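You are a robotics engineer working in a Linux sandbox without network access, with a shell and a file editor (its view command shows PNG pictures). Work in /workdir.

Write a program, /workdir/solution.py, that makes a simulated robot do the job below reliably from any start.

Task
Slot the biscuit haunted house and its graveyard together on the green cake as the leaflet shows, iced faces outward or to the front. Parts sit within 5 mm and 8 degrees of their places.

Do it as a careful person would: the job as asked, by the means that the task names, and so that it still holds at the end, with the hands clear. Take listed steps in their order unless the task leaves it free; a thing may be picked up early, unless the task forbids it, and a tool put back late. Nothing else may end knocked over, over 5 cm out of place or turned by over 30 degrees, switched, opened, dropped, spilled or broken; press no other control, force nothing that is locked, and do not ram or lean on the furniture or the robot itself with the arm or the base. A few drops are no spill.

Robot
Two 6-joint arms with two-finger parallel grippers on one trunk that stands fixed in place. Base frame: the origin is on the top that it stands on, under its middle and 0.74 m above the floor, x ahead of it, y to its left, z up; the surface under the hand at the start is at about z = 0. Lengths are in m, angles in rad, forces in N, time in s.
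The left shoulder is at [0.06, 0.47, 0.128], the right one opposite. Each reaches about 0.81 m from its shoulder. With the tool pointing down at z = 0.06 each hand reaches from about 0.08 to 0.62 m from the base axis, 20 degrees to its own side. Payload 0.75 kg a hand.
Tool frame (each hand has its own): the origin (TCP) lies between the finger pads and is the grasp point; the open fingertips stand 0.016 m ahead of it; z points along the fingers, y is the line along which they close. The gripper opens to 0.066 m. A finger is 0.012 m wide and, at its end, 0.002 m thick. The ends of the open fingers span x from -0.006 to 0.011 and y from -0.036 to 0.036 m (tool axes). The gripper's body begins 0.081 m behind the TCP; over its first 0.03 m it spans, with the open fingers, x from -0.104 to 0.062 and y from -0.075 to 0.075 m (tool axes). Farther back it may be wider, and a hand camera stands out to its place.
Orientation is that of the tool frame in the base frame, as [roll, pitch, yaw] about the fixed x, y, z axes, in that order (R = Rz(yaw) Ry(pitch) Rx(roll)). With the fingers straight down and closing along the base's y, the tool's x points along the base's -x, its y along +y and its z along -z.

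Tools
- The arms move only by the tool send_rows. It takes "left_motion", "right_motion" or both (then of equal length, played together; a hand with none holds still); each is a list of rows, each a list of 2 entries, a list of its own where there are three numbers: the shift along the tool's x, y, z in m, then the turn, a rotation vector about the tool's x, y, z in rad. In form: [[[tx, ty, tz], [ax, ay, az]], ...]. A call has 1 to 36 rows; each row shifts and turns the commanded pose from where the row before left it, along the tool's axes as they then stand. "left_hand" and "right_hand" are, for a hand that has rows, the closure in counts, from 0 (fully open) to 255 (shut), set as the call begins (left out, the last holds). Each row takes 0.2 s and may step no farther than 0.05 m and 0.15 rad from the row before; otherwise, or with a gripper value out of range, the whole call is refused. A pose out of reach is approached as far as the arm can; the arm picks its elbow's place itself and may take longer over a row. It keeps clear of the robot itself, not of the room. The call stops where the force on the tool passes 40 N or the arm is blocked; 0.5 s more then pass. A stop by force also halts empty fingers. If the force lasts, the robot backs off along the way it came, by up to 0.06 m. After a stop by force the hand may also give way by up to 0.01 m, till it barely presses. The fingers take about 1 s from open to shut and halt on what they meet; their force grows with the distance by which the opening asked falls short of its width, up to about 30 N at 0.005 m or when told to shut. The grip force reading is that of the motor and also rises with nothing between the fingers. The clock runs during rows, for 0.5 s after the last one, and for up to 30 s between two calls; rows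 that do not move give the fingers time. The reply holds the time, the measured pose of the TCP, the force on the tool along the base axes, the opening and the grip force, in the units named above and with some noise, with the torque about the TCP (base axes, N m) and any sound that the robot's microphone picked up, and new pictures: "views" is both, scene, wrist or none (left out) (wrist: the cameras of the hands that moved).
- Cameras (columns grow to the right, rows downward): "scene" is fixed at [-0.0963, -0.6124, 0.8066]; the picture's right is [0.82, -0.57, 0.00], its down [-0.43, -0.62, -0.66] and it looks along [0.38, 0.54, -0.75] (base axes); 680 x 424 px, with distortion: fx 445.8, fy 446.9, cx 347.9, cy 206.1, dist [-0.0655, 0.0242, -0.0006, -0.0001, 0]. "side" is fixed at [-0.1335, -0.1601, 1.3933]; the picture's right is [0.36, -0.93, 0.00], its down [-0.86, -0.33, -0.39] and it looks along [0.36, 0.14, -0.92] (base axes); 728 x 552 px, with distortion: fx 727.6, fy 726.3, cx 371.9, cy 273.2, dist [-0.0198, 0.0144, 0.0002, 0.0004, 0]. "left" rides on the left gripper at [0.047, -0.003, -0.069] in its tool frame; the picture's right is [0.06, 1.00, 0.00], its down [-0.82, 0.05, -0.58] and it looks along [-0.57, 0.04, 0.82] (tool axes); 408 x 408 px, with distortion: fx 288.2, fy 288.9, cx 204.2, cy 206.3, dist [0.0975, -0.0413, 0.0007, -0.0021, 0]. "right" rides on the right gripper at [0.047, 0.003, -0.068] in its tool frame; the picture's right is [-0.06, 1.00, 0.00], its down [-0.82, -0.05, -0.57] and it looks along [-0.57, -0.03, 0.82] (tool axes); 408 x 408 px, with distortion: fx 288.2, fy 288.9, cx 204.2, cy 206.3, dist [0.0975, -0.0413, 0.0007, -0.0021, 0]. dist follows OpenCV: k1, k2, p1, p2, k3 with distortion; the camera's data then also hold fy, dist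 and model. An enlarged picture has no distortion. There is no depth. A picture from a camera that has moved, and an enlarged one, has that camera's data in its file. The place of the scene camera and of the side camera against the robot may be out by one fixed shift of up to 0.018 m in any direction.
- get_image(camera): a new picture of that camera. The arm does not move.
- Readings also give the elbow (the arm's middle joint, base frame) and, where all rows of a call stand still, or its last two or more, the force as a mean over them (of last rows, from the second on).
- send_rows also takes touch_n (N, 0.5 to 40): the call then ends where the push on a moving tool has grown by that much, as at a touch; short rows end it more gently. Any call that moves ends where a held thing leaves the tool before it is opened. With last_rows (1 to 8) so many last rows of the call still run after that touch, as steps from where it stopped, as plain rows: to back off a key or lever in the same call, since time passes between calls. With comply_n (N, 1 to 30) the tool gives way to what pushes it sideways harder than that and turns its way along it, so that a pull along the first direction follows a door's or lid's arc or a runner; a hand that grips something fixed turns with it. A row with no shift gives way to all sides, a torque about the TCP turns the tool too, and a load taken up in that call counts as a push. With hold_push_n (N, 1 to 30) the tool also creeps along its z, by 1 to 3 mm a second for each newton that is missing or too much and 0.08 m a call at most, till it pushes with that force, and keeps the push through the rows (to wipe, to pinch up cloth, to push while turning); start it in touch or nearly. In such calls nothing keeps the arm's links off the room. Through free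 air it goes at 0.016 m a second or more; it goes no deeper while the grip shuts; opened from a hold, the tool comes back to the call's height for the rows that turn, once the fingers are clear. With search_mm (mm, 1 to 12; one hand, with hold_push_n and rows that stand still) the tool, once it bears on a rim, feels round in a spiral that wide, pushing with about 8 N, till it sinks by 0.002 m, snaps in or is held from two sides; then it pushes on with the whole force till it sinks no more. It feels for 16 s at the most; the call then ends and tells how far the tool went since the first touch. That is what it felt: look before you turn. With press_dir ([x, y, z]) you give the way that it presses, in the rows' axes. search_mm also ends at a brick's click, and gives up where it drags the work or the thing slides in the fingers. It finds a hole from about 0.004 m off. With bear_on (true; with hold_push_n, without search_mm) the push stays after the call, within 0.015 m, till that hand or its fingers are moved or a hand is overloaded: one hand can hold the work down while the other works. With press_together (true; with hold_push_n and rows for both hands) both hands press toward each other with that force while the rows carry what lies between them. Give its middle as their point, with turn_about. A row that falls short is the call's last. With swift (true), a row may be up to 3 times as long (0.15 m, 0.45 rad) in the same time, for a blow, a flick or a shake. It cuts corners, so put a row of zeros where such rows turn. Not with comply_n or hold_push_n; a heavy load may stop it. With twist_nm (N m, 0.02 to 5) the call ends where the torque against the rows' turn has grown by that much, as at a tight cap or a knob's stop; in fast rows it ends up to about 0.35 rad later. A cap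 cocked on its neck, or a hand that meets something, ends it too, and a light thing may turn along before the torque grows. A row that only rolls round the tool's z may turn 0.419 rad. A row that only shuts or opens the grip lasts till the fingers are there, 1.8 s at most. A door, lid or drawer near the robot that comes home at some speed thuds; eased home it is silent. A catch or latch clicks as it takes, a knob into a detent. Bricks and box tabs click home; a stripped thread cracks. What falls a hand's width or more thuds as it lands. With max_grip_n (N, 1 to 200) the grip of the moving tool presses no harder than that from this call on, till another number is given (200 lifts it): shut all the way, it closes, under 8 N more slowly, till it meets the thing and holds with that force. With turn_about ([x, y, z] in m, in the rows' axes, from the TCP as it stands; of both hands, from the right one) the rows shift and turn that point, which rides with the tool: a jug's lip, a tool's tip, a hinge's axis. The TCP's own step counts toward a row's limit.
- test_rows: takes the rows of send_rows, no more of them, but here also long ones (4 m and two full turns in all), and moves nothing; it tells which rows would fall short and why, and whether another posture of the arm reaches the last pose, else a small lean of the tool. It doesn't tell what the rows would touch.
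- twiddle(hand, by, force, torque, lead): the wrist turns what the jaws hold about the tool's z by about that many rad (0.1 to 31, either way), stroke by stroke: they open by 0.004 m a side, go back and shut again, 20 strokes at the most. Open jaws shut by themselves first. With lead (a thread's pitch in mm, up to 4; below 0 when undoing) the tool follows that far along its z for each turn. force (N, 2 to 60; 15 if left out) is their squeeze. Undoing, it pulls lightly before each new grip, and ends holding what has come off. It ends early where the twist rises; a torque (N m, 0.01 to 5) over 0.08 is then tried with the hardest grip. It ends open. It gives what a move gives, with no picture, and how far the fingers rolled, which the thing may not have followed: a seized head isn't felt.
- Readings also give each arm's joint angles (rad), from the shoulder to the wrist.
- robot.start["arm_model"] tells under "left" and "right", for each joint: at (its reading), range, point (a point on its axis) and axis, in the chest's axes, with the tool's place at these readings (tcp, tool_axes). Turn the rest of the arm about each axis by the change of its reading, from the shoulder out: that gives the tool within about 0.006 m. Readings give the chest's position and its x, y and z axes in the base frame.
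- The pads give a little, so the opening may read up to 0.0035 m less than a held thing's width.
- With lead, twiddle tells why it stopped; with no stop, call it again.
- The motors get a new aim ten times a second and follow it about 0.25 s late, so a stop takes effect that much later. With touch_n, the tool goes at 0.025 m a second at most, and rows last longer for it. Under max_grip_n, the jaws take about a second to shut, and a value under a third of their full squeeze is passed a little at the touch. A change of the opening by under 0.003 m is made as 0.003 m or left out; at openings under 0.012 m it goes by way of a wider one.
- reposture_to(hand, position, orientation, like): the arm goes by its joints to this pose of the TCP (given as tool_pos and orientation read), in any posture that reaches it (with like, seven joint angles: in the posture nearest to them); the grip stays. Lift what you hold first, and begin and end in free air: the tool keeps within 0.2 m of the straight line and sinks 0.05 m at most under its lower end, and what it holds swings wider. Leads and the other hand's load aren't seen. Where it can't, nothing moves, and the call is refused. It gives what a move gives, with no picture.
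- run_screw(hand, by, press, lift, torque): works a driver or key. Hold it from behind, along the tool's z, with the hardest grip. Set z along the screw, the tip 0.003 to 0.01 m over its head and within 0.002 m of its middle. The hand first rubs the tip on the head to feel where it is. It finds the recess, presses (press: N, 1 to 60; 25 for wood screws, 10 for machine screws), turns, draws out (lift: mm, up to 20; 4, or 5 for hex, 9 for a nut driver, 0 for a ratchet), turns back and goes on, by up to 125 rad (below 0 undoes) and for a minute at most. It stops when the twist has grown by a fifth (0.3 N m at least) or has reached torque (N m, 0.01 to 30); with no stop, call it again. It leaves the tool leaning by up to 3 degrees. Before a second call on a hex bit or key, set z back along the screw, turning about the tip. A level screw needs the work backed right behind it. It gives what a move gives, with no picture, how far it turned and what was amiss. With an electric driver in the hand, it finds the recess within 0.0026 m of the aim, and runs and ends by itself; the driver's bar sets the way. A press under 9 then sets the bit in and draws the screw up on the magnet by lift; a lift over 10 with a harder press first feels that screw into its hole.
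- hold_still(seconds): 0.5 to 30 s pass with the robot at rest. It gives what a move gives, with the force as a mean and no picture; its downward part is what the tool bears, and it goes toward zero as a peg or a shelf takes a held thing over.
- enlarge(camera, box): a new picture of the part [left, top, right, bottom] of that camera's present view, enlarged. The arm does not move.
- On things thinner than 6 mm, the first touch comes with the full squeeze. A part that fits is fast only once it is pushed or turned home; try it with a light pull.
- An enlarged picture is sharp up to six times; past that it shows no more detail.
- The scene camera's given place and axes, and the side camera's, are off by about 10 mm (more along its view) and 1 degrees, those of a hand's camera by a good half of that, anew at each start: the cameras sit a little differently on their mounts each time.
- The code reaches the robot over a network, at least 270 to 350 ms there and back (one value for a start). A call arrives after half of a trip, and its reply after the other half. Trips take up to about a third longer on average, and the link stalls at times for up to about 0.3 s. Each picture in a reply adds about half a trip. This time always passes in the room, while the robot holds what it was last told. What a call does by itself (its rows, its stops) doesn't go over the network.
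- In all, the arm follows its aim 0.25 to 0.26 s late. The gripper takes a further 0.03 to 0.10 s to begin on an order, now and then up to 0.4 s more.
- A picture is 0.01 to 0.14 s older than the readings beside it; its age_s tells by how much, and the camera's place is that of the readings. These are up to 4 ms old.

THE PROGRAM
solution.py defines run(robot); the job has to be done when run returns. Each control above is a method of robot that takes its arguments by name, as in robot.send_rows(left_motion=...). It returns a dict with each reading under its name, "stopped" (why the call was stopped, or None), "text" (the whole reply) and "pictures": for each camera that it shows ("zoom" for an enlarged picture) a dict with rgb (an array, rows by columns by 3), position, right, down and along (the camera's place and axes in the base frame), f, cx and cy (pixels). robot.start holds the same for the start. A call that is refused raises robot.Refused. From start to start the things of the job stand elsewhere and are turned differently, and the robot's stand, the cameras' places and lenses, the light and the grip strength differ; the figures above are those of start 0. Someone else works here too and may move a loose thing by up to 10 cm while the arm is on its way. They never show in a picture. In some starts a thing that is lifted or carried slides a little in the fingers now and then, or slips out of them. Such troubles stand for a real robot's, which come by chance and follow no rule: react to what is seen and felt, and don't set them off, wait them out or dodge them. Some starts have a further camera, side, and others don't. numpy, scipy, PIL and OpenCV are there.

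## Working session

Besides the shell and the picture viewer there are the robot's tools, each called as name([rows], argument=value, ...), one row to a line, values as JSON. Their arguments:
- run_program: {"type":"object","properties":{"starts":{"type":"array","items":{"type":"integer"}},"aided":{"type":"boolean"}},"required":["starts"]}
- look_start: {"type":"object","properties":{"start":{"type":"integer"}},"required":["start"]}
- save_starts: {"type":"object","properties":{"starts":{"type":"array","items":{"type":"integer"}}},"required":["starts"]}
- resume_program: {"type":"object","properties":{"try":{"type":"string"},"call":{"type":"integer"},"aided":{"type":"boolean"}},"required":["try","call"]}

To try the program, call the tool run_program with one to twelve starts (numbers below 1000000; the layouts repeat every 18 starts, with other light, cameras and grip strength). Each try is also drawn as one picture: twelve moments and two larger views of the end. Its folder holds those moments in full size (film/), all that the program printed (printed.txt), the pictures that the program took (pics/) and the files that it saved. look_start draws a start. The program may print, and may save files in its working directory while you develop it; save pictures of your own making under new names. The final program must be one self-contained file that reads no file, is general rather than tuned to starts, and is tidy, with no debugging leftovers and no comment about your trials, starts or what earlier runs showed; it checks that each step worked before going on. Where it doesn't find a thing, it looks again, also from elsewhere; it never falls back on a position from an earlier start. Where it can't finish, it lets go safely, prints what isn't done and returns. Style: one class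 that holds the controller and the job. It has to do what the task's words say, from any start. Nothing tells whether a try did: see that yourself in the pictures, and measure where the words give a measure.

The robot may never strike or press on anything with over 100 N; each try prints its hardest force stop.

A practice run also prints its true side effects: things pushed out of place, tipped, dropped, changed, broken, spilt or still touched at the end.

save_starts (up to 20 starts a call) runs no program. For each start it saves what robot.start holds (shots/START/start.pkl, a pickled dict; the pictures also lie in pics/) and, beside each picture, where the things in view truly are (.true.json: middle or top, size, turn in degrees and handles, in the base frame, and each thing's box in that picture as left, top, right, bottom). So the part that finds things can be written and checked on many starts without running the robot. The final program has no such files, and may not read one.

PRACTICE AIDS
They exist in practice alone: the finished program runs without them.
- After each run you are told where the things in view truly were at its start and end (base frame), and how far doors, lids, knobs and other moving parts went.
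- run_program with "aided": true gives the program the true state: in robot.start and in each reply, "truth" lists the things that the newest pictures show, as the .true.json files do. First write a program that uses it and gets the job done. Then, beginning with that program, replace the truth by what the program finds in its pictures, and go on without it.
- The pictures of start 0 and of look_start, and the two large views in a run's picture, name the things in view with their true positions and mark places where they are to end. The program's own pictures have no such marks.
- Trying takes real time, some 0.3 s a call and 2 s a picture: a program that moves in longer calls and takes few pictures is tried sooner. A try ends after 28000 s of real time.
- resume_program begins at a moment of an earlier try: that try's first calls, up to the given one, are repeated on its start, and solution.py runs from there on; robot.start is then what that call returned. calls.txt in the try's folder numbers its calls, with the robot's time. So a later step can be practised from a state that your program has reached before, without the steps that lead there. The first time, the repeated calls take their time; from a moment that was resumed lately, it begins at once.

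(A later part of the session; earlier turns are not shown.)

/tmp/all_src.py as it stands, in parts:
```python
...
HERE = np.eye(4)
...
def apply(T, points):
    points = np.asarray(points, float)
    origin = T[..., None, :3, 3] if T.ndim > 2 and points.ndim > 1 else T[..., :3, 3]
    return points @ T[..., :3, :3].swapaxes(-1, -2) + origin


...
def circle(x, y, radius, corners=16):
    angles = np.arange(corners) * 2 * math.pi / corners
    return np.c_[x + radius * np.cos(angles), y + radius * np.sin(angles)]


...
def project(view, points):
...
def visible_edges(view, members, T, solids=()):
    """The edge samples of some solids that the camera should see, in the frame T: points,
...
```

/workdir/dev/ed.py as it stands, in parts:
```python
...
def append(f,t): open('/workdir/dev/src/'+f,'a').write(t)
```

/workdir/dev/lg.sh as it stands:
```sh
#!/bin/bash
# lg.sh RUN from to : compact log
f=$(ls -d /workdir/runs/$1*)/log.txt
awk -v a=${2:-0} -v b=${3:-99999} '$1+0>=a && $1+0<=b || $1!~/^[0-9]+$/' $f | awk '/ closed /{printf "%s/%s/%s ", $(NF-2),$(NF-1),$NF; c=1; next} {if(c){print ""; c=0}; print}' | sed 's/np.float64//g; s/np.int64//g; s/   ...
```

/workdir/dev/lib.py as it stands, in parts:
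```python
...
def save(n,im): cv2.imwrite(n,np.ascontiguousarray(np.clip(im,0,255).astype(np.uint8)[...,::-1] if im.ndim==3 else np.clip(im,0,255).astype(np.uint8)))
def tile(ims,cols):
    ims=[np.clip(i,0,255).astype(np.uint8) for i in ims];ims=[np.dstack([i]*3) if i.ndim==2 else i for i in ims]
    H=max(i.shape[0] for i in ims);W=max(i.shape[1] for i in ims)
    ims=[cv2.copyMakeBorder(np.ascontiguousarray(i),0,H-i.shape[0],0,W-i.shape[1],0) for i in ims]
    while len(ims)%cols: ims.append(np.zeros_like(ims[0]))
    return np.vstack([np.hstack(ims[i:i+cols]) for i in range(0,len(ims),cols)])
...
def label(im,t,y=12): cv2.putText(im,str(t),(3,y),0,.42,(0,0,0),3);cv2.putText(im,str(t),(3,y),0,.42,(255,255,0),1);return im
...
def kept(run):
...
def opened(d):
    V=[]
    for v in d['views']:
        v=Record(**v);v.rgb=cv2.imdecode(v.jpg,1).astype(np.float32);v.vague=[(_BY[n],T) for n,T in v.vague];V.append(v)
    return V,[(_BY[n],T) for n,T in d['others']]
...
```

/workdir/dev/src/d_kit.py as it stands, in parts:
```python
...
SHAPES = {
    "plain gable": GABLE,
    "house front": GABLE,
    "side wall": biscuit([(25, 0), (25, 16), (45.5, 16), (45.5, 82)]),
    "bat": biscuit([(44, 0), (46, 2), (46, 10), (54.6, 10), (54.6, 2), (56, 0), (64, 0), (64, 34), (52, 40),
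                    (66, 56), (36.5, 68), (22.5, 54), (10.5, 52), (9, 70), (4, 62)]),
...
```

run_program(starts=[8,34,2,39,23,18])

```text
start 8: the program ran to its end; ended at 615 s after 168 calls; force stops 0; side effects: hh ground broken; hh pumpkin broken; picture: runs/041_start8/film.png
truly, at the start (base frame, m): gingerbread house front middle [0.442, 0.475, 0.078], turned -93.0 degrees; gingerbread side wall middle [0.295, 0.544, 0.047], turned -93.0 degrees; gingerbread side wall middle [0.289, 0.42, 0.047], turned -93.0 degrees; split tree biscuit middle [0.37, 0.538, 0.057], turned -93.0 degrees; pointed tree biscuit middle [0.364, 0.418, 0.055], turned -93.0 degrees; ghost biscuit middle [0.218, 0.393, 0.041], turned -93.0 degrees; gravestone biscuit middle [0.227, 0.581, 0.035], turned -93.0 degrees; gravestone biscuit middle [0.224, 0.519, 0.035], turned -93.0 degrees; gravestone biscuit middle [0.221, 0.457, 0.035], turned -93.0 degrees; plain gingerbread gable middle [0.382, -0.164, 0.078], turned -76.0 degrees; bat biscuit middle [0.222, -0.205, 0.041], turned -76.0 degrees; roof biscuit middle [0.275, -0.192, 0.053], turned -76.0 degrees; roof biscuit middle [0.329, -0.178, 0.053], turned -76.0 degrees; sugar pumpkin middle [0.241, -0.376, 0.018], turned 147.0 degrees; fence biscuit middle [0.148, -0.137, 0.032], turned -76.0 degrees; fence biscuit middle [0.171, -0.227, 0.032], turned -76.0 degrees
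truly, at the end (base frame, m): gingerbread house front middle [0.442, 0.475, 0.078], turned -93.0 degrees; gingerbread side wall middle [0.295, 0.544, 0.047], turned -93.0 degrees; gingerbread side wall middle [0.289, 0.42, 0.047], turned -93.0 degrees; split tree biscuit middle [0.37, 0.538, 0.057], turned -93.0 degrees; pointed tree biscuit middle [0.364, 0.418, 0.055], turned -93.0 degrees; ghost biscuit middle [0.218, 0.393, 0.041], turned -93.0 degrees; gravestone biscuit middle [0.227, 0.581, 0.035], turned -93.0 degrees; gravestone biscuit middle [0.224, 0.519, 0.035], turned -93.0 degrees; gravestone biscuit middle [0.221, 0.457, 0.035], turned -93.0 degrees; plain gingerbread gable middle [0.382, -0.164, 0.078], turned -76.0 degrees; bat biscuit middle [0.222, -0.205, 0.041], turned -76.0 degrees; roof biscuit middle [0.275, -0.192, 0.053], turned -76.0 degrees; roof biscuit middle [0.329, -0.178, 0.053], turned -76.0 degrees; sugar pumpkin middle [0.286, 0.144, 0.031], turned 73.0 degrees; fence biscuit middle [0.148, -0.137, 0.032], turned -76.0 degrees; fence biscuit middle [0.171, -0.227, 0.032], turned -76.0 degrees
pumpkin: it is not to be seen in the fingers
solution.py:1171: RuntimeWarning: divide by zero encountered in divide
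  turns = grid(*[(axis * 3 * MM / r, int(2.5 * s * r / (3 * MM))) for axis, r, s in zip(np.eye(3), size, spread[3:])])
solution.py:1171: RuntimeWarning: invalid value encountered in divide
  turns = grid(*[(axis * 3 * MM / r, int(2.5 * s * r / (3 * MM))) for axis, r, s in zip(np.eye(3), size, spread[3:])])
solution.py:520: RuntimeWarning: invalid value encountered in multiply
  points = (points[:, None] + np.arange(-count, count + 1)[:, None] * step).reshape(-1, 3)
solution.py:486: RuntimeWarning: invalid value encountered in cast
  bins = np.round(np.arctan2(normal[:, 1], normal[:, 0]) * 8 / math.pi).astype(int) % 8
solution.py:489: RuntimeWarning: invalid value encountered in cast
  pixels = (pixels * inside[..., None] + 0.5).astype(int)
.5)))
                       ~~~~~~^^^^^^^^^^^^^^^^^^^^^^^^^^^^^^^^^^^^^^^^^^^^^^^^^^^^^^^^^^^^^^^^^^^^^^
  File "solution.py", line 500, in search
    score[k] += evidence(view, maps, apply(T, points), ways @ T[:3, :3].T, weight * every, shifts)
                ~~~~~~~~^^^^^^^^^^^^^^^^^^^^^^^^^^^^^^^^^^^^^^^^^^^^^^^^^^^^^^^^^^^^^^^^^^^^^^^^^^
  File "solution.py", line 490, in evidence
    return (maps[bins, pixels[..., 1], pixels[..., 0]] * inside) @ weight
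            ~~~~^^^^^^^^^^^^^^^^^^^^^^^^^^^^^^^^^^^^^^
IndexError: index -9223372036854775808 is out of bounds for axis 1 with size 408

calls 168 pics 51 robot s 444 all s 461 cpu 17

start 34: the program ran to its end; ended at 647 s after 181 calls; force stops 0; side effects: none; picture: runs/041_start34/film.png
truly, at the start (base frame, m): gingerbread house front middle [0.433, 0.496, 0.078], turned -92.0 degrees; gingerbread side wall middle [0.286, 0.565, 0.047], turned -92.0 degrees; gingerbread side wall middle [0.281, 0.441, 0.047], turned -92.0 degrees; split tree biscuit middle [0.361, 0.56, 0.057], turned -92.0 degrees; pointed tree biscuit middle [0.356, 0.44, 0.055], turned -92.0 degrees; ghost biscuit middle [0.209, 0.414, 0.041], turned -92.0 degrees; gravestone biscuit middle [0.218, 0.602, 0.035], turned -92.0 degrees; gravestone biscuit middle [0.215, 0.54, 0.035], turned -92.0 degrees; gravestone biscuit middle [0.212, 0.478, 0.035], turned -92.0 degrees; plain gingerbread gable middle [0.431, -0.166, 0.078], turned -93.0 degrees; bat biscuit middle [0.266, -0.159, 0.041], turned -93.0 degrees; roof biscuit middle [0.321, -0.161, 0.053], turned -93.0 degrees; roof biscuit middle [0.376, -0.164, 0.053], turned -93.0 degrees; sugar pumpkin middle [0.319, -0.308, 0.012], turned 38.0 degrees; fence biscuit middle [0.215, -0.071, 0.032], turned -93.0 degrees; fence biscuit middle [0.211, -0.164, 0.032], turned -93.0 degrees
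truly, at the end (base frame, m): gingerbread house front middle [0.433, 0.496, 0.078], turned -92.0 degrees; gingerbread side wall middle [0.286, 0.565, 0.047], turned -92.0 degrees; gingerbread side wall middle [0.281, 0.441, 0.047], turned -92.0 degrees; split tree biscuit middle [0.361, 0.56, 0.057], turned -92.0 degrees; pointed tree biscuit middle [0.356, 0.44, 0.055], turned -92.0 degrees; ghost biscuit middle [0.209, 0.414, 0.041], turned -92.0 degrees; gravestone biscuit middle [0.218, 0.602, 0.035], turned -92.0 degrees; gravestone biscuit middle [0.215, 0.54, 0.035], turned -92.0 degrees; gravestone biscuit middle [0.212, 0.478, 0.035], turned -92.0 degrees; plain gingerbread gable middle [0.431, -0.166, 0.078], turned -93.0 degrees; bat biscuit middle [0.266, -0.159, 0.041], turned -93.0 degrees; roof biscuit middle [0.321, -0.161, 0.053], turned -93.0 degrees; roof biscuit middle [0.376, -0.164, 0.053], turned -93.0 degrees; sugar pumpkin middle [0.286, 0.144, 0.029], turned 6.0 degrees; fence biscuit middle [0.215, -0.071, 0.032], turned -93.0 degrees; fence biscuit middle [0.211, -0.164, 0.032], turned -93.0 degrees
calls 181 pics 50 robot s 471 all s 487 cpu 16

start 2: the program ran to its end; ended at 585 s after 162 calls; force stops 0; side effects: none; picture: runs/041_start2/film.png
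truly, at the start (base frame, m): gingerbread house front middle [0.415, 0.509, 0.078], turned -95.0 degrees; gingerbread side wall middle [0.271, 0.585, 0.047], turned -95.0 degrees; gingerbread side wall middle [0.26, 0.461, 0.047], turned -95.0 degrees; split tree biscuit middle [0.346, 0.576, 0.057], turned -95.0 degrees; pointed tree biscuit middle [0.335, 0.457, 0.055], turned -95.0 degrees; ghost biscuit middle [0.188, 0.438, 0.041], turned -95.0 degrees; gravestone biscuit middle [0.205, 0.625, 0.035], turned -95.0 degrees; gravestone biscuit middle [0.199, 0.563, 0.035], turned -95.0 degrees; gravestone biscuit middle [0.194, 0.501, 0.035], turned -95.0 degrees; plain gingerbread gable middle [0.341, -0.196, 0.078], turned -87.0 degrees; bat biscuit middle [0.176, -0.204, 0.041], turned -87.0 degrees; roof biscuit middle [0.231, -0.201, 0.053], turned -87.0 degrees; roof biscuit middle [0.286, -0.199, 0.053], turned -87.0 degrees; sugar pumpkin middle [0.552, -0.148, 0.023], turned 56.0 degrees; fence biscuit middle [0.118, -0.121, 0.032], turned -87.0 degrees; fence biscuit middle [0.122, -0.214, 0.032], turned -87.0 degrees
truly, at the end (base frame, m): gingerbread house front middle [0.415, 0.509, 0.078], turned -95.0 degrees; gingerbread side wall middle [0.271, 0.585, 0.047], turned -95.0 degrees; gingerbread side wall middle [0.26, 0.461, 0.047], turned -95.0 degrees; split tree biscuit middle [0.346, 0.576, 0.057], turned -95.0 degrees; pointed tree biscuit middle [0.335, 0.457, 0.055], turned -95.0 degrees; ghost biscuit middle [0.188, 0.438, 0.041], turned -95.0 degrees; gravestone biscuit middle [0.205, 0.625, 0.035], turned -95.0 degrees; gravestone biscuit middle [0.199, 0.563, 0.035], turned -95.0 degrees; gravestone biscuit middle [0.194, 0.501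, 0.035], turned -95.0 degrees; plain gingerbread gable middle [0.341, -0.196, 0.078], turned -87.0 degrees; bat biscuit middle [0.176, -0.204, 0.041], turned -87.0 degrees; roof biscuit middle [0.231, -0.201, 0.053], turned -87.0 degrees; roof biscuit middle [0.286, -0.199, 0.053], turned -87.0 degrees; sugar pumpkin middle [0.236, 0.145, 0.029], turned 55.0 degrees; fence biscuit middle [0.118, -0.121, 0.032], turned -87.0 degrees; fence biscuit middle [0.122, -0.214, 0.032], turned -87.0 degrees
pumpkin: it is not to be seen in the fingers
solution.py:1171: RuntimeWarning: divide by zero encountered in divide
  turns = grid(*[(axis * 3 * MM / r, int(2.5 * s * r / (3 * MM))) for axis, r, s in zip(np.eye(3), size, spread[3:])])
solution.py:1171: RuntimeWarning: invalid value encountered in divide
  turns = grid(*[(axis * 3 * MM / r, int(2.5 * s * r / (3 * MM))) for axis, r, s in zip(np.eye(3), size, spread[3:])])
solution.py:520: RuntimeWarning: invalid value encountered in multiply
  points = (points[:, None] + np.arange(-count, count + 1)[:, None] * step).reshape(-1, 3)
solution.py:486: RuntimeWarning: invalid value encountered in cast
  bins = np.round(np.arctan2(normal[:, 1], normal[:, 0]) * 8 / math.pi).astype(int) % 8
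solution.py:489: RuntimeWarning: invalid value encountered in cast
  pixels = (pixels * inside[..., None] + 0.5).astype(int)
.5)))
                       ~~~~~~^^^^^^^^^^^^^^^^^^^^^^^^^^^^^^^^^^^^^^^^^^^^^^^^^^^^^^^^^^^^^^^^^^^^^^
  File "solution.py", line 500, in search
    score[k] += evidence(view, maps, apply(T, points), ways @ T[:3, :3].T, weight * every, shifts)
                ~~~~~~~~^^^^^^^^^^^^^^^^^^^^^^^^^^^^^^^^^^^^^^^^^^^^^^^^^^^^^^^^^^^^^^^^^^^^^^^^^^
  File "solution.py", line 490, in evidence
    return (maps[bins, pixels[..., 1], pixels[..., 0]] * inside) @ weight
            ~~~~^^^^^^^^^^^^^^^^^^^^^^^^^^^^^^^^^^^^^^
IndexError: index -9223372036854775808 is out of bounds for axis 1 with size 408

calls 162 pics 50 robot s 417 all s 430 cpu 14

start 39: the program ran to its end; ended at 275 s after 76 calls; force stops 0; side effects: none; picture: runs/041_start39/film.png
truly, at the start (base frame, m): gingerbread house front middle [0.394, 0.354, 0.078], turned -104.0 degrees; gingerbread side wall middle [0.264, 0.452, 0.047], turned -104.0 degrees; gingerbread side wall middle [0.233, 0.331, 0.047], turned -104.0 degrees; split tree biscuit middle [0.336, 0.431, 0.057], turned -104.0 degrees; pointed tree biscuit middle [0.307, 0.315, 0.055], turned -104.0 degrees; ghost biscuit middle [0.158, 0.32, 0.041], turned -104.0 degrees; gravestone biscuit middle [0.205, 0.502, 0.035], turned -104.0 degrees; gravestone biscuit middle [0.189, 0.442, 0.035], turned -104.0 degrees; gravestone biscuit middle [0.174, 0.382, 0.035], turned -104.0 degrees; plain gingerbread gable middle [0.472, -0.3, 0.078], turned -87.0 degrees; bat biscuit middle [0.307, -0.308, 0.041], turned -87.0 degrees; roof biscuit middle [0.362, -0.305, 0.053], turned -87.0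 degrees; roof biscuit middle [0.417, -0.303, 0.053], turned -87.0 degrees; sugar pumpkin middle [0.015, -0.194, 0.023], turned -13.0 degrees; fence biscuit middle [0.248, -0.226, 0.032], turned -87.0 degrees; fence biscuit middle [0.253, -0.319, 0.032], turned -87.0 degrees
truly, at the end (base frame, m): gingerbread house front middle [0.394, 0.354, 0.078], turned -104.0 degrees; gingerbread side wall middle [0.264, 0.452, 0.047], turned -104.0 degrees; gingerbread side wall middle [0.233, 0.331, 0.047], turned -104.0 degrees; split tree biscuit middle [0.336, 0.431, 0.057], turned -104.0 degrees; pointed tree biscuit middle [0.307, 0.315, 0.055], turned -104.0 degrees; ghost biscuit middle [0.158, 0.32, 0.041], turned -104.0 degrees; gravestone biscuit middle [0.205, 0.502, 0.035], turned -104.0 degrees; gravestone biscuit middle [0.189, 0.442, 0.035], turned -104.0 degrees; gravestone biscuit middle [0.174, 0.382, 0.035], turned -104.0 degrees; plain gingerbread gable middle [0.472, -0.3, 0.078], turned -87.0 degrees; bat biscuit middle [0.307, -0.308, 0.041], turned -87.0 degrees; roof biscuit middle [0.362, -0.305, 0.053], turned -87.0 degrees; roof biscuit middle [0.417, -0.303, 0.053], turned -87.0 degrees; sugar pumpkin middle [0.015, -0.194, 0.023], turned -13.0 degrees; fence biscuit middle [0.248, -0.226, 0.032], turned -87.0 degrees; fence biscuit middle [0.253, -0.319, 0.032], turned -87.0 degrees
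Traceback (most recent call last):
  File "solution.py", line 1775, in run
    b.prepare()
    ~~~~~~~~~^^
  File "solution.py", line 1728, in prepare
    self.find_pumpkin(self.parts[-1], apply(self.racks["right"], RACK.middle + 14 * MM * Z))
    ~~~~~~~~~~~~~~~~~^^^^^^^^^^^^^^^^^^^^^^^^^^^^^^^^^^^^^^^^^^^^^^^^^^^^^^^^^^^^^^^^^^^^^^^
  File "solution.py", line 1369, in find_pumpkin
    raise RuntimeError("it is nowhere to be seen")
RuntimeError: it is nowhere to be seen

calls 76 pics 32 robot s 180 all s 188 cpu 9

start 23: the program ran to its end; ended at 791 s after 227 calls; force stops 0; side effects: none; picture: runs/041_start23/film.png
truly, at the start (base frame, m): gingerbread house front middle [0.469, 0.375, 0.078], turned -86.0 degrees; gingerbread side wall middle [0.315, 0.426, 0.047], turned -86.0 degrees; gingerbread side wall middle [0.324, 0.303, 0.047], turned -86.0 degrees; split tree biscuit middle [0.39, 0.43, 0.057], turned -86.0 degrees; pointed tree biscuit middle [0.399, 0.31, 0.055], turned -86.0 degrees; ghost biscuit middle [0.257, 0.268, 0.041], turned -86.0 degrees; gravestone biscuit middle [0.243, 0.455, 0.035], turned -86.0 degrees; gravestone biscuit middle [0.248, 0.393, 0.035], turned -86.0 degrees; gravestone biscuit middle [0.252, 0.332, 0.035], turned -86.0 degrees; plain gingerbread gable middle [0.431, -0.323, 0.078], turned -87.0 degrees; bat biscuit middle [0.266, -0.332, 0.041], turned -87.0 degrees; roof biscuit middle [0.321, -0.329, 0.053], turned -87.0 degrees; roof biscuit middle [0.376, -0.326, 0.053], turned -87.0 degrees; sugar pumpkin middle [0.561, -0.306, 0.023], turned 15.0 degrees; fence biscuit middle [0.206, -0.25, 0.032], turned -87.0 degrees; fence biscuit middle [0.211, -0.343, 0.032], turned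 -87.0 degrees
truly, at the end (base frame, m): gingerbread house front middle [0.469, 0.375, 0.078], turned -86.0 degrees; gingerbread side wall middle [0.315, 0.426, 0.047], turned -86.0 degrees; gingerbread side wall middle [0.324, 0.303, 0.047], turned -86.0 degrees; split tree biscuit middle [0.39, 0.43, 0.057], turned -86.0 degrees; pointed tree biscuit middle [0.399, 0.31, 0.055], turned -86.0 degrees; ghost biscuit middle [0.257, 0.268, 0.041], turned -86.0 degrees; gravestone biscuit middle [0.243, 0.455, 0.035], turned -86.0 degrees; gravestone biscuit middle [0.248, 0.393, 0.035], turned -86.0 degrees; gravestone biscuit middle [0.252, 0.332, 0.035], turned -86.0 degrees; plain gingerbread gable middle [0.431, -0.323, 0.078], turned -87.0 degrees; bat biscuit middle [0.266, -0.332, 0.041], turned -87.0 degrees; roof biscuit middle [0.321, -0.329, 0.053], turned -87.0 degrees; roof biscuit middle [0.376, -0.326, 0.053], turned -87.0 degrees; sugar pumpkin middle [0.286, -0.005, 0.029], turned 160.0 degrees; fence biscuit middle [0.206, -0.25, 0.032], turned -87.0 degrees; fence biscuit middle [0.211, -0.343, 0.032], turned -87.0 degrees
pumpkin: it is not where it was
pumpkin: it is not to be seen in the fingers
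pumpkin: it has shifted in the fingers
pumpkin: it has slipped out of the fingers
solution.py:1171: RuntimeWarning: divide by zero encountered in divide
  turns = grid(*[(axis * 3 * MM / r, int(2.5 * s * r / (3 * MM))) for axis, r, s in zip(np.eye(3), size, spread[3:])])
solution.py:1171: RuntimeWarning: invalid value encountered in divide
  turns = grid(*[(axis * 3 * MM / r, int(2.5 * s * r / (3 * MM))) for axis, r, s in zip(np.eye(3), size, spread[3:])])
solution.py:520: RuntimeWarning: invalid value encountered in multiply
  points = (points[:, None] + np.arange(-count, count + 1)[:, None] * step).reshape(-1, 3)
solution.py:486: RuntimeWarning: invalid value encountered in cast
  bins = np.round(np.arctan2(normal[:, 1], normal[:, 0]) * 8 / math.pi).astype(int) % 8
solution.py:489: RuntimeWarning: invalid value encountered in cast
  pixels = (pixels * inside[..., None] + 0.5).astype(int)
.5)))
                       ~~~~~~^^^^^^^^^^^^^^^^^^^^^^^^^^^^^^^^^^^^^^^^^^^^^^^^^^^^^^^^^^^^^^^^^^^^^^
  File "solution.py", line 500, in search
    score[k] += evidence(view, maps, apply(T, points), ways @ T[:3, :3].T, weight * every, shifts)
                ~~~~~~~~^^^^^^^^^^^^^^^^^^^^^^^^^^^^^^^^^^^^^^^^^^^^^^^^^^^^^^^^^^^^^^^^^^^^^^^^^^
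  File "solution.py", line 490, in evidence
    return (maps[bins, pixels[..., 1], pixels[..., 0]] * inside) @ weight
            ~~~~^^^^^^^^^^^^^^^^^^^^^^^^^^^^^^^^^^^^^^
IndexError: index -9223372036854775808 is out of bounds for axis 1 with size 408

calls 227 pics 68 robot s 573 all s 596 cpu 23

start 18: the program ran to its end; ended at 511 s after 143 calls; force stops 0; side effects: none; picture: runs/041_start18/film.png
truly, at the start (base frame, m): gingerbread house front middle [0.432, 0.345, 0.078], turned -91.0 degrees; gingerbread side wall middle [0.283, 0.41, 0.047], turned -91.0 degrees; gingerbread side wall middle [0.281, 0.286, 0.047], turned -91.0 degrees; split tree biscuit middle [0.358, 0.406, 0.057], turned -91.0 degrees; pointed tree biscuit middle [0.356, 0.286, 0.055], turned -91.0 degrees; ghost biscuit middle [0.21, 0.257, 0.041], turned -91.0 degrees; gravestone biscuit middle [0.214, 0.445, 0.035], turned -91.0 degrees; gravestone biscuit middle [0.213, 0.383, 0.035], turned -91.0 degrees; gravestone biscuit middle [0.212, 0.321, 0.035], turned -91.0 degrees; plain gingerbread gable middle [0.45, -0.32, 0.078], turned -90.0 degrees; bat biscuit middle [0.285, -0.32, 0.041], turned -90.0 degrees; roof biscuit middle [0.34, -0.32, 0.053], turned -90.0 degrees; roof biscuit middle [0.395, -0.32, 0.053], turned -90.0 degrees; sugar pumpkin middle [0.304, -0.503, 0.023], turned -19.0 degrees; fence biscuit middle [0.23, -0.235, 0.032], turned -90.0 degrees; fence biscuit middle [0.23, -0.328, 0.032], turned -90.0 degrees
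truly, at the end (base frame, m): gingerbread house front middle [0.432, 0.345, 0.078], turned -91.0 degrees; gingerbread side wall middle [0.283, 0.41, 0.047], turned -91.0 degrees; gingerbread side wall middle [0.281, 0.286, 0.047], turned -91.0 degrees; split tree biscuit middle [0.358, 0.406, 0.057], turned -91.0 degrees; pointed tree biscuit middle [0.356, 0.286, 0.055], turned -91.0 degrees; ghost biscuit middle [0.21, 0.257, 0.041], turned -91.0 degrees; gravestone biscuit middle [0.214, 0.445, 0.035], turned -91.0 degrees; gravestone biscuit middle [0.213, 0.383, 0.035], turned -91.0 degrees; gravestone biscuit middle [0.212, 0.321, 0.035], turned -91.0 degrees; plain gingerbread gable middle [0.45, -0.32, 0.078], turned -90.0 degrees; bat biscuit middle [0.285, -0.32, 0.041], turned -90.0 degrees; roof biscuit middle [0.34, -0.32, 0.053], turned -90.0 degrees; roof biscuit middle [0.395, -0.32, 0.053], turned -90.0 degrees; sugar pumpkin middle [0.286, -0.004, 0.029], turned -178.0 degrees; fence biscuit middle [0.23, -0.235, 0.032], turned -90.0 degrees; fence biscuit middle [0.23, -0.328, 0.032], turned -90.0 degrees
solution.py:1171: RuntimeWarning: divide by zero encountered in divide
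  turns = grid(*[(axis * 3 * MM / r, int(2.5 * s * r / (3 * MM))) for axis, r, s in zip(np.eye(3), size, spread[3:])])
solution.py:1171: RuntimeWarning: invalid value encountered in divide
  turns = grid(*[(axis * 3 * MM / r, int(2.5 * s * r / (3 * MM))) for axis, r, s in zip(np.eye(3), size, spread[3:])])
solution.py:520: RuntimeWarning: invalid value encountered in multiply
  points = (points[:, None] + np.arange(-count, count + 1)[:, None] * step).reshape(-1, 3)
solution.py:486: RuntimeWarning: invalid value encountered in cast
  bins = np.round(np.arctan2(normal[:, 1], normal[:, 0]) * 8 / math.pi).astype(int) % 8
solution.py:489: RuntimeWarning: invalid value encountered in cast
  pixels = (pixels * inside[..., None] + 0.5).astype(int)
.5)))
                       ~~~~~~^^^^^^^^^^^^^^^^^^^^^^^^^^^^^^^^^^^^^^^^^^^^^^^^^^^^^^^^^^^^^^^^^^^^^^
  File "solution.py", line 500, in search
    score[k] += evidence(view, maps, apply(T, points), ways @ T[:3, :3].T, weight * every, shifts)
                ~~~~~~~~^^^^^^^^^^^^^^^^^^^^^^^^^^^^^^^^^^^^^^^^^^^^^^^^^^^^^^^^^^^^^^^^^^^^^^^^^^
  File "solution.py", line 490, in evidence
    return (maps[bins, pixels[..., 1], pixels[..., 0]] * inside) @ weight
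            ~~~~^^^^^^^^^^^^^^^^^^^^^^^^^^^^^^^^^^^^^^
IndexError: index -9223372036854775808 is out of bounds for axis 1 with size 408

calls 143 pics 47 robot s 351 all s 364 cpu 14
```

```bash
cd /workdir/dev; for s in 8 23 18; do echo == $s; ./lg.sh 041_start$s | grep -v "travel\|vantage\|true up\| cake \|^ \|errors" | sed -n '/spot/,$p' | cut -c1-150; done; ./lg.sh 041_start39 | grep "spot\|vantage\|errors" | tail -32| cut -c1-220
```

```text
== 8
58 spot [ 249.06 -370.39 25. ] [ 239.1 -380.98 12.56] 0.085 400
58 fit pumpkin [(0.47), (0.38)] 243 [ 0.97 0.86 1.55 -0.81 0.03 -5.28]
58 pumpkin [ 238.13 -381.33 14.29] [-0.06 -0.95 0.31]
107 ===== pumpkin
107 plan pumpkin 8.525 right handover [ 0.13 28.13 -1.99] [ 0.07 0.07 -1. ]
110 fit pumpkin [(0.43), (0.38)] 92 [-0.94 -0.11 0.4 0.29 0. -0.85]
110 settled right 0 [ 0.64 0.7 0.86 3.06 -5.66 14.21]
111 settled right 0 [0.74 0.46 0.44 1.03 3.68 1.25]
0/26.3/3.8 
123 fit pumpkin [(0.27), (0.28)] 62 [ 1.94 1.39 -0.02 0.17 -3.89 -0.11]
123 TROUBLE pumpkin it is not to be seen in the fingers
123 plan pumpkin 7.456 right handover [ 0.56 28.84 -1.47] [ 0.07 0.07 -1. ]
130 fit pumpkin [(0.37), (0.54)] 31 [ 3.77 -1.33 -2.88 -0.22 7.39 0.05]
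130 grip 4.0 [ -0.26 67.27 -58.71]
132 settled left 0 [-0.5 -1.42 1.72 11.47 -3.43 8.58]
134 settled left 1 [ 0.49 -0.05 -0.59 8.63 0.8 -1.1 ]
0/27.4/2.7 
139 plan pumpkin 0.177 left [-0.62 25.44 0.04] [-0.05 -1. 0.01]
150 fit pumpkin [(0.46), (0.4)] 166 [ 0.73 -0.18 -0.03 -1.02 6.16 0. ]
150 grip 1.7 [-0.21 -0.7 -1.14]
151 settled left 0 [-0.46 -1.25 -0.33 0.43 0.02 -3.9 ]
153 fit pumpkin [(0.42), (0.42)] 63 [ 0.43 -0.01 0.34 0.03 -0.27 -0. ]
153 grip 1.5 [-0.21 -0.67 -1.14]
154 settled left 1 [-0.29 0.05 -0.05 -4.42 1.17 1.85]
156 fit pumpkin [(0.52), (0.52)] 38 [ 0.11 0.01 0.41 -0.08 2.8 0. ]
156 grip 1.9 [-0.21 -0.81 -1.1 ]
156 found [ 2.4 10.65 -0.89 11.65 -1.2 53.05]
160 settled left 3 [ 0.24 -0.63 -0.98 8.78 -2.47 3.92]
161 fit pumpkin [(0.45), (0.78)] 28 [ 2.11 0.01 -3.18 -0.01 -0.07 0. ]
161 grip 4.7 [-0.11 -0.82 -1.1 ]
161 found [ 2.44 4.32 1.05 -9. 2.53 -5.16]
164 settled left 2 [ 0.15 -0.78 -0.46 4.46 0.84 1.8 ]
165 fit pumpkin [(0.75)] 25 [-0.44 -0.03 1.73 -0.09 -1.75 0. ]
165 grip 3.8 [-0.17 -0.88 -1.13]
165 found [ -1.64 0.06 0.42 -5.33 -0.31 -32.42]
Traceback (most recent call last):
IndexError: index -9223372036854775808 is out of bounds for axis 1 with size 408
== 23
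58 spot [ 557.78 -304.77 25. ] [ 559.71 -306.38 28.55] 0.252 310
58 fit pumpkin [(0.79)] 129 [-0.29 -0.32 0.2 3.74 -0. 10.09]
58 pumpkin [ 559.88 -306.75 28.29] [0. 0.01 1. ]
105 ===== pumpkin
105 plan pumpkin 1.322 right [ 0.67 26.13 0.24] [ 0.34 -0.93 0.12]
108 fit pumpkin [(0.39), (0.34)] 163 [ 0.21 0.21 -0.12 0.07 0. 0.25]
108 TROUBLE pumpkin it is not where it was
115 spot [ 560.01 -306.39 25. ] [ 559.87 -305.66 28.13] 0.002 338
115 fit pumpkin [(0.41), (0.43)] 277 [ 0.46 -1.27 -0.69 2.61 0.01 2.57]
121 spot [ 561.64 -304.68 25. ] [ 560.23 -305.86 27.73] 0.201 381
121 fit pumpkin [(0.43), (0.5)] 143 [ 0.63 -0.82 0.48 -10.69 -0.04 16.02]
121 pumpkin [ 560.44 -305.85 26.61] [ 0.2 -0.19 0.96]
121 plan pumpkin 0.985 right [ 0.2 26.02 -0.22] [ 0.1 -0.99 -0.11]
124 fit pumpkin [(0.71), (0.68)] 54 [-0.95 -1.01 -0.61 1.04 0. -0.58]
124 settled right 0 [-0.22 0.56 0.29 16.73 9.41 0.46]
127 settled right 2 [ 0.63 -0.11 -0.72 1.01 3.22 -0.11]
0/26.1/3.0 
140 fit pumpkin [(0.59), (0.4)] 132 [ 0.15 0.52 -0.44 -3.88 3.58 -0.04]
140 grip 3.1 [ 0.03 -5.79 47.93]
141 settled right 0 [-1.26 3.83 1.24 2.36 2.83 -8.26]
143 fit pumpkin [(0.65), (0.65)] 61 [-0.04 0.01 0.17 -0.02 -0.87 -0. ]
143 grip 2.7 [ 0.04 -6.41 47.86]
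148 settled right 5 [ 0.54 -0.84 0.11 1.47 0.52 2.72]
150 fit pumpkin [(0.6), (0.6)] 55 [ 0.35 0.01 -0.19 0.02 -0.41 0. ]
150 grip 2.4 [-0.11 -6.68 47.82]
150 found [-0.06 13.99 -0.25 -8.51 0.7 -4.68]
152 fit pumpkin [(0.67), (0.72)] 43 [ 0.38 0.01 -1.53 -0.03 -0.12 -0. ]
152 grip 2.2 [-0.16 -6.78 47.81]
152 found [ 0.21 13.03 -0.59 -12.85 0.92 -4.23]
155 settled right 2 [-0.8 -0.94 0.53 1.07 1.29 -3.45]
156 fit pumpkin [(0.32), (0.49)] 21 [-4.4 -0.03 -1.46 0.01 1.09 0. ]
156 TROUBLE pumpkin it is not to be seen in the fingers
157 plan pumpkin 1.254 right [-0.99 23.2 0.24] [ 0.02 -0.99 -0.13]
164 fit pumpkin [(0.32), (0.5)] 63 [-4.36 -0. -5.91 -0.41 -7.79 0.03]
164 grip 2.7 [ 2.8 -12.47 46.79]
164 TROUBLE pumpkin it has shifted in the fingers
164 plan pumpkin 11.488 right handover [ 2.53 18.54 -4.22] [ 0.11 -0.97 -0.23]
172 fit pumpkin [(0.28), (0.53)] 83 [ 6.55 2.11 -4.37 -2.14 -1.36 -0.16]
172 grip 2.7 [ 1.42 -14.79 46.71]
175 settled left 0 [ 0.44 -0.13 -0.01 0.07 -1.72 2.28]
179 settled left 3 [-0.9 0.08 0.11 -0.32 -8.76 1.6 ]
0/33.6/3.8 
183 TEXT ['heard: thud']
183 TROUBLE pumpkin it has slipped out of the fingers
191 spot [192. -3.85 25. ] [195.78 4.17 17.32] 0.041 400
191 fit pumpkin [(0.67), (0.71)] 197 [ 1.77 0.56 -2.12 10.48 -0.01 -0.31]
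191 pumpkin [197.71 3.65 15.32] [0.59 0.76 0.28]
191 plan pumpkin 3.599 left [ 0.33 27.04 -1.72] [ 0.17 -0.48 -0.86]
197 fit pumpkin [(0.55), (0.55)] 123 [2.03 0.23 1.34 1.23 0. 1.73]
198 settled left 1 [ 2.26 -0.94 -2.13 10.97 -18.12 -9.93]
200 settled left 1 [-0.52 0.59 0.08 -2.02 -0.38 4.44]
0/27.3/2.1 
212 fit pumpkin [(0.33), (0.47)] 233 [-1.14 -0.13 3.01 -0.53 -9.12 0.03]
212 grip 2.0 [ 0.33 43.65 67.05]
213 settled left 0 [ 1.56 1.72 0.44 -2.21 -4.35 5.51]
215 fit pumpkin [(0.41), (0.44)] 46 [ 1.1 -0.04 0.67 0.04 0.2 -0.01]
215 grip 3.0 [ 0.3 43.84 66.96]
220 settled left 5 [ 0.18 -0.19 0.51 0.29 3.77 0.53]
222 fit pumpkin [(0.48), (0.44)] 44 [ 1.14 -0.03 0.29 0.04 0.02 -0.02]
222 grip 2.4 [ 0.21 43.86 66.97]
222 found [-1.27 9.84 -0.33 0.66 -1.27 -5.75]
223 settled left 0 [-0.22 -0.47 -0.01 0.76 2.07 -3.16]
224 fit pumpkin [(0.42), (0.42)] 35 [ 1.45 0.06 0.32 0.04 -0.74 -0.02]
224 grip 2.1 [ 0.09 43.21 67.39]
224 found [ 0.14 0.14 0.25 11.73 -2.25 6.31]
Traceback (most recent call last):
IndexError: index -9223372036854775808 is out of bounds for axis 1 with size 408
== 18
58 spot [ 297.33 -505.73 25. ] [ 296.77 -504.23 26.65] 0.35 400
58 fit pumpkin [(0.73)] 96 [-0.18 0.6 -0.12 -5.37 -0.03 -9.55]
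58 pumpkin [ 297.02 -504.15 27.23] [-0.03 0.01 1. ]
109 ===== pumpkin
109 plan pumpkin 0.913 right [-0.07 26.01 -0.19] [-0.04 -0.99 -0.1 ]
113 fit pumpkin [(0.7), (0.7)] 51 [-0.09 -0.62 0.61 0.08 -0.01 -0.66]
113 settled right 0 [-0.18 0.8 -0.21 4.94 11.12 -0.39]
115 settled right 1 [ 0.01 -0.03 0.79 -0.35 -2.51 3.51]
0/25.7/4.5 
127 fit pumpkin [(0.58), (0.7)] 182 [ 0.68 -0.13 -0.77 -2.98 -1.02 -0.02]
127 grip 4.1 [ 0.14 4.84 -68.97]
128 settled right 0 [ 0.96 0.87 -1.33 7.54 -2.15 4.28]
130 fit pumpkin [(0.45), (0.65)] 74 [-1.19 0.08 -0.23 -0.22 -4.48 -0.01]
130 grip 4.4 [ -0.25 8.44 -68.62]
132 fit pumpkin [(0.64), (0.63)] 84 [-0.75 0.06 0.18 -0.14 -0.33 -0.01]
132 grip 4.1 [ -0.48 8.67 -68.58]
135 settled right 3 [ 0.38 -0.62 -0.05 5.41 2.05 4.01]
137 fit pumpkin [(0.53), (0.55)] 59 [ 0.29 0. -0.11 -0.29 -4.85 -0.02]
137 grip 3.9 [ -0.4 12.56 -67.96]
137 found [ -0.34 13.81 2.63 -83.32 3.49 26.32]
139 settled right 1 [-0.52 -0.03 -0.18 0.02 -0.27 2.17]
140 fit pumpkin [(0.65), (0.65)] 46 [ 1.7 -0.01 0.1 -0.02 -2.53 0. ]
140 grip 4.4 [ 0.15 14.63 -67.57]
140 found [ 0.37 1.5 -0.3 -41.01 2.95 13.96]
Traceback (most recent call last):
IndexError: index -9223372036854775808 is out of bounds for axis 1 with size 408
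19 errors [ 0.07 -6.06 -6.56 -82.62 -16.6 35.63 0.25 -5.27 0.2 -5.39 7.43 5.53 -0. 0. -0.19 -0.19 6.25] [375.85 82.21 21.69] -1.304 [0.37 0.19 0.73 0.54 0.29 0.67 0.56]
39 errors [ 1.09 4.03 -0.68 -29.23 1.23 3.75 -0.19 -1.25 -4.94 3.98 -0.9 -0.59 -0.23 -1.15 -0.32 -1.68 -0.63] [383.78 89.7 21.9 ] -0.23 [0.35 0.19 0.71 0.52 0.31 0.65 0.56 0.3 0.24 0.35 0.38 0.3 0.23 0.32]
40 vantage left 8.442 0.303 68 15
42 vantage right 8.446 0.302 71 33
44 vantage right 3.139 0.263 85 -80
46 vantage right 2.585 0.273 85 -129
48 vantage right 3.985 0.264 78 -49
50 vantage right 2.515 0.276 76 -107
52 vantage right 3.299 0.27 73 -67
54 vantage right 1.984 0.286 60 119
56 vantage right 5.617 0.284 80 116
58 vantage right 1.853 0.283 51 -176
60 vantage right 2.434 0.287 51 -128
62 vantage right 2.652 0.263 60 166
64 vantage left 2.065 0.251 51 -103
66 vantage left 5.592 0.284 68 -75
68 vantage left 2.535 0.282 53 177
70 vantage left 2.669 0.267 79 97
72 vantage left 4.65 0.254 72 -77
74 vantage left 1.786 0.295 52 -178
```

```bash
cd /workdir/dev; cat > sp.py <<'E'
from lib import *
# sp.py RUN call,call,... : crops round the fitted part
ims=[]
for arg in sys.argv[1:]:
    run,calls=arg.split(':');calls=list(map(int,calls.split(',')))
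    for d in kept(run):
        if d['tag']=='fit' and d['call'] in calls:
            V,others=opened(d);sh=SHAPES[d['name']];s=(sh,d['result'])
            for v in V:
                px=project(v,apply(d['result'],np.r_[sh.balls[:,:3],sh.box]));c=(px.min(0)+px.max(0))/2;h=np.ptp(px,axis=0).max()*.5+8;k=150/h
                M=np.array([[k,0,150-k*c[0]],[0,k,150-k*c[1]]]);im=cv2.warpAffine(v.rgb,M,(300,300),flags=cv2.INTER_CUBIC).clip(0,255).astype(np.uint8)
                for u in project(v,visible_edges(v,[s],HERE,others+[s])[0]): cv2.circle(im,tuple((16*(M[:,:2]@u+M[:,2])).astype(int)),9,(0,0,255),-1,cv2.LINE_AA,4)
                ims.append(label(im,f"{run[9:]}:{d['call']} {v.arm} x{k:.1f}"))
save('/tmp/a.png',tile(ims,6))
E
python sp.py 041_start8:58,110,123,150,153,156,161,165 041_start23:108,115,140,156,164,212
```

```text
(no output)
```

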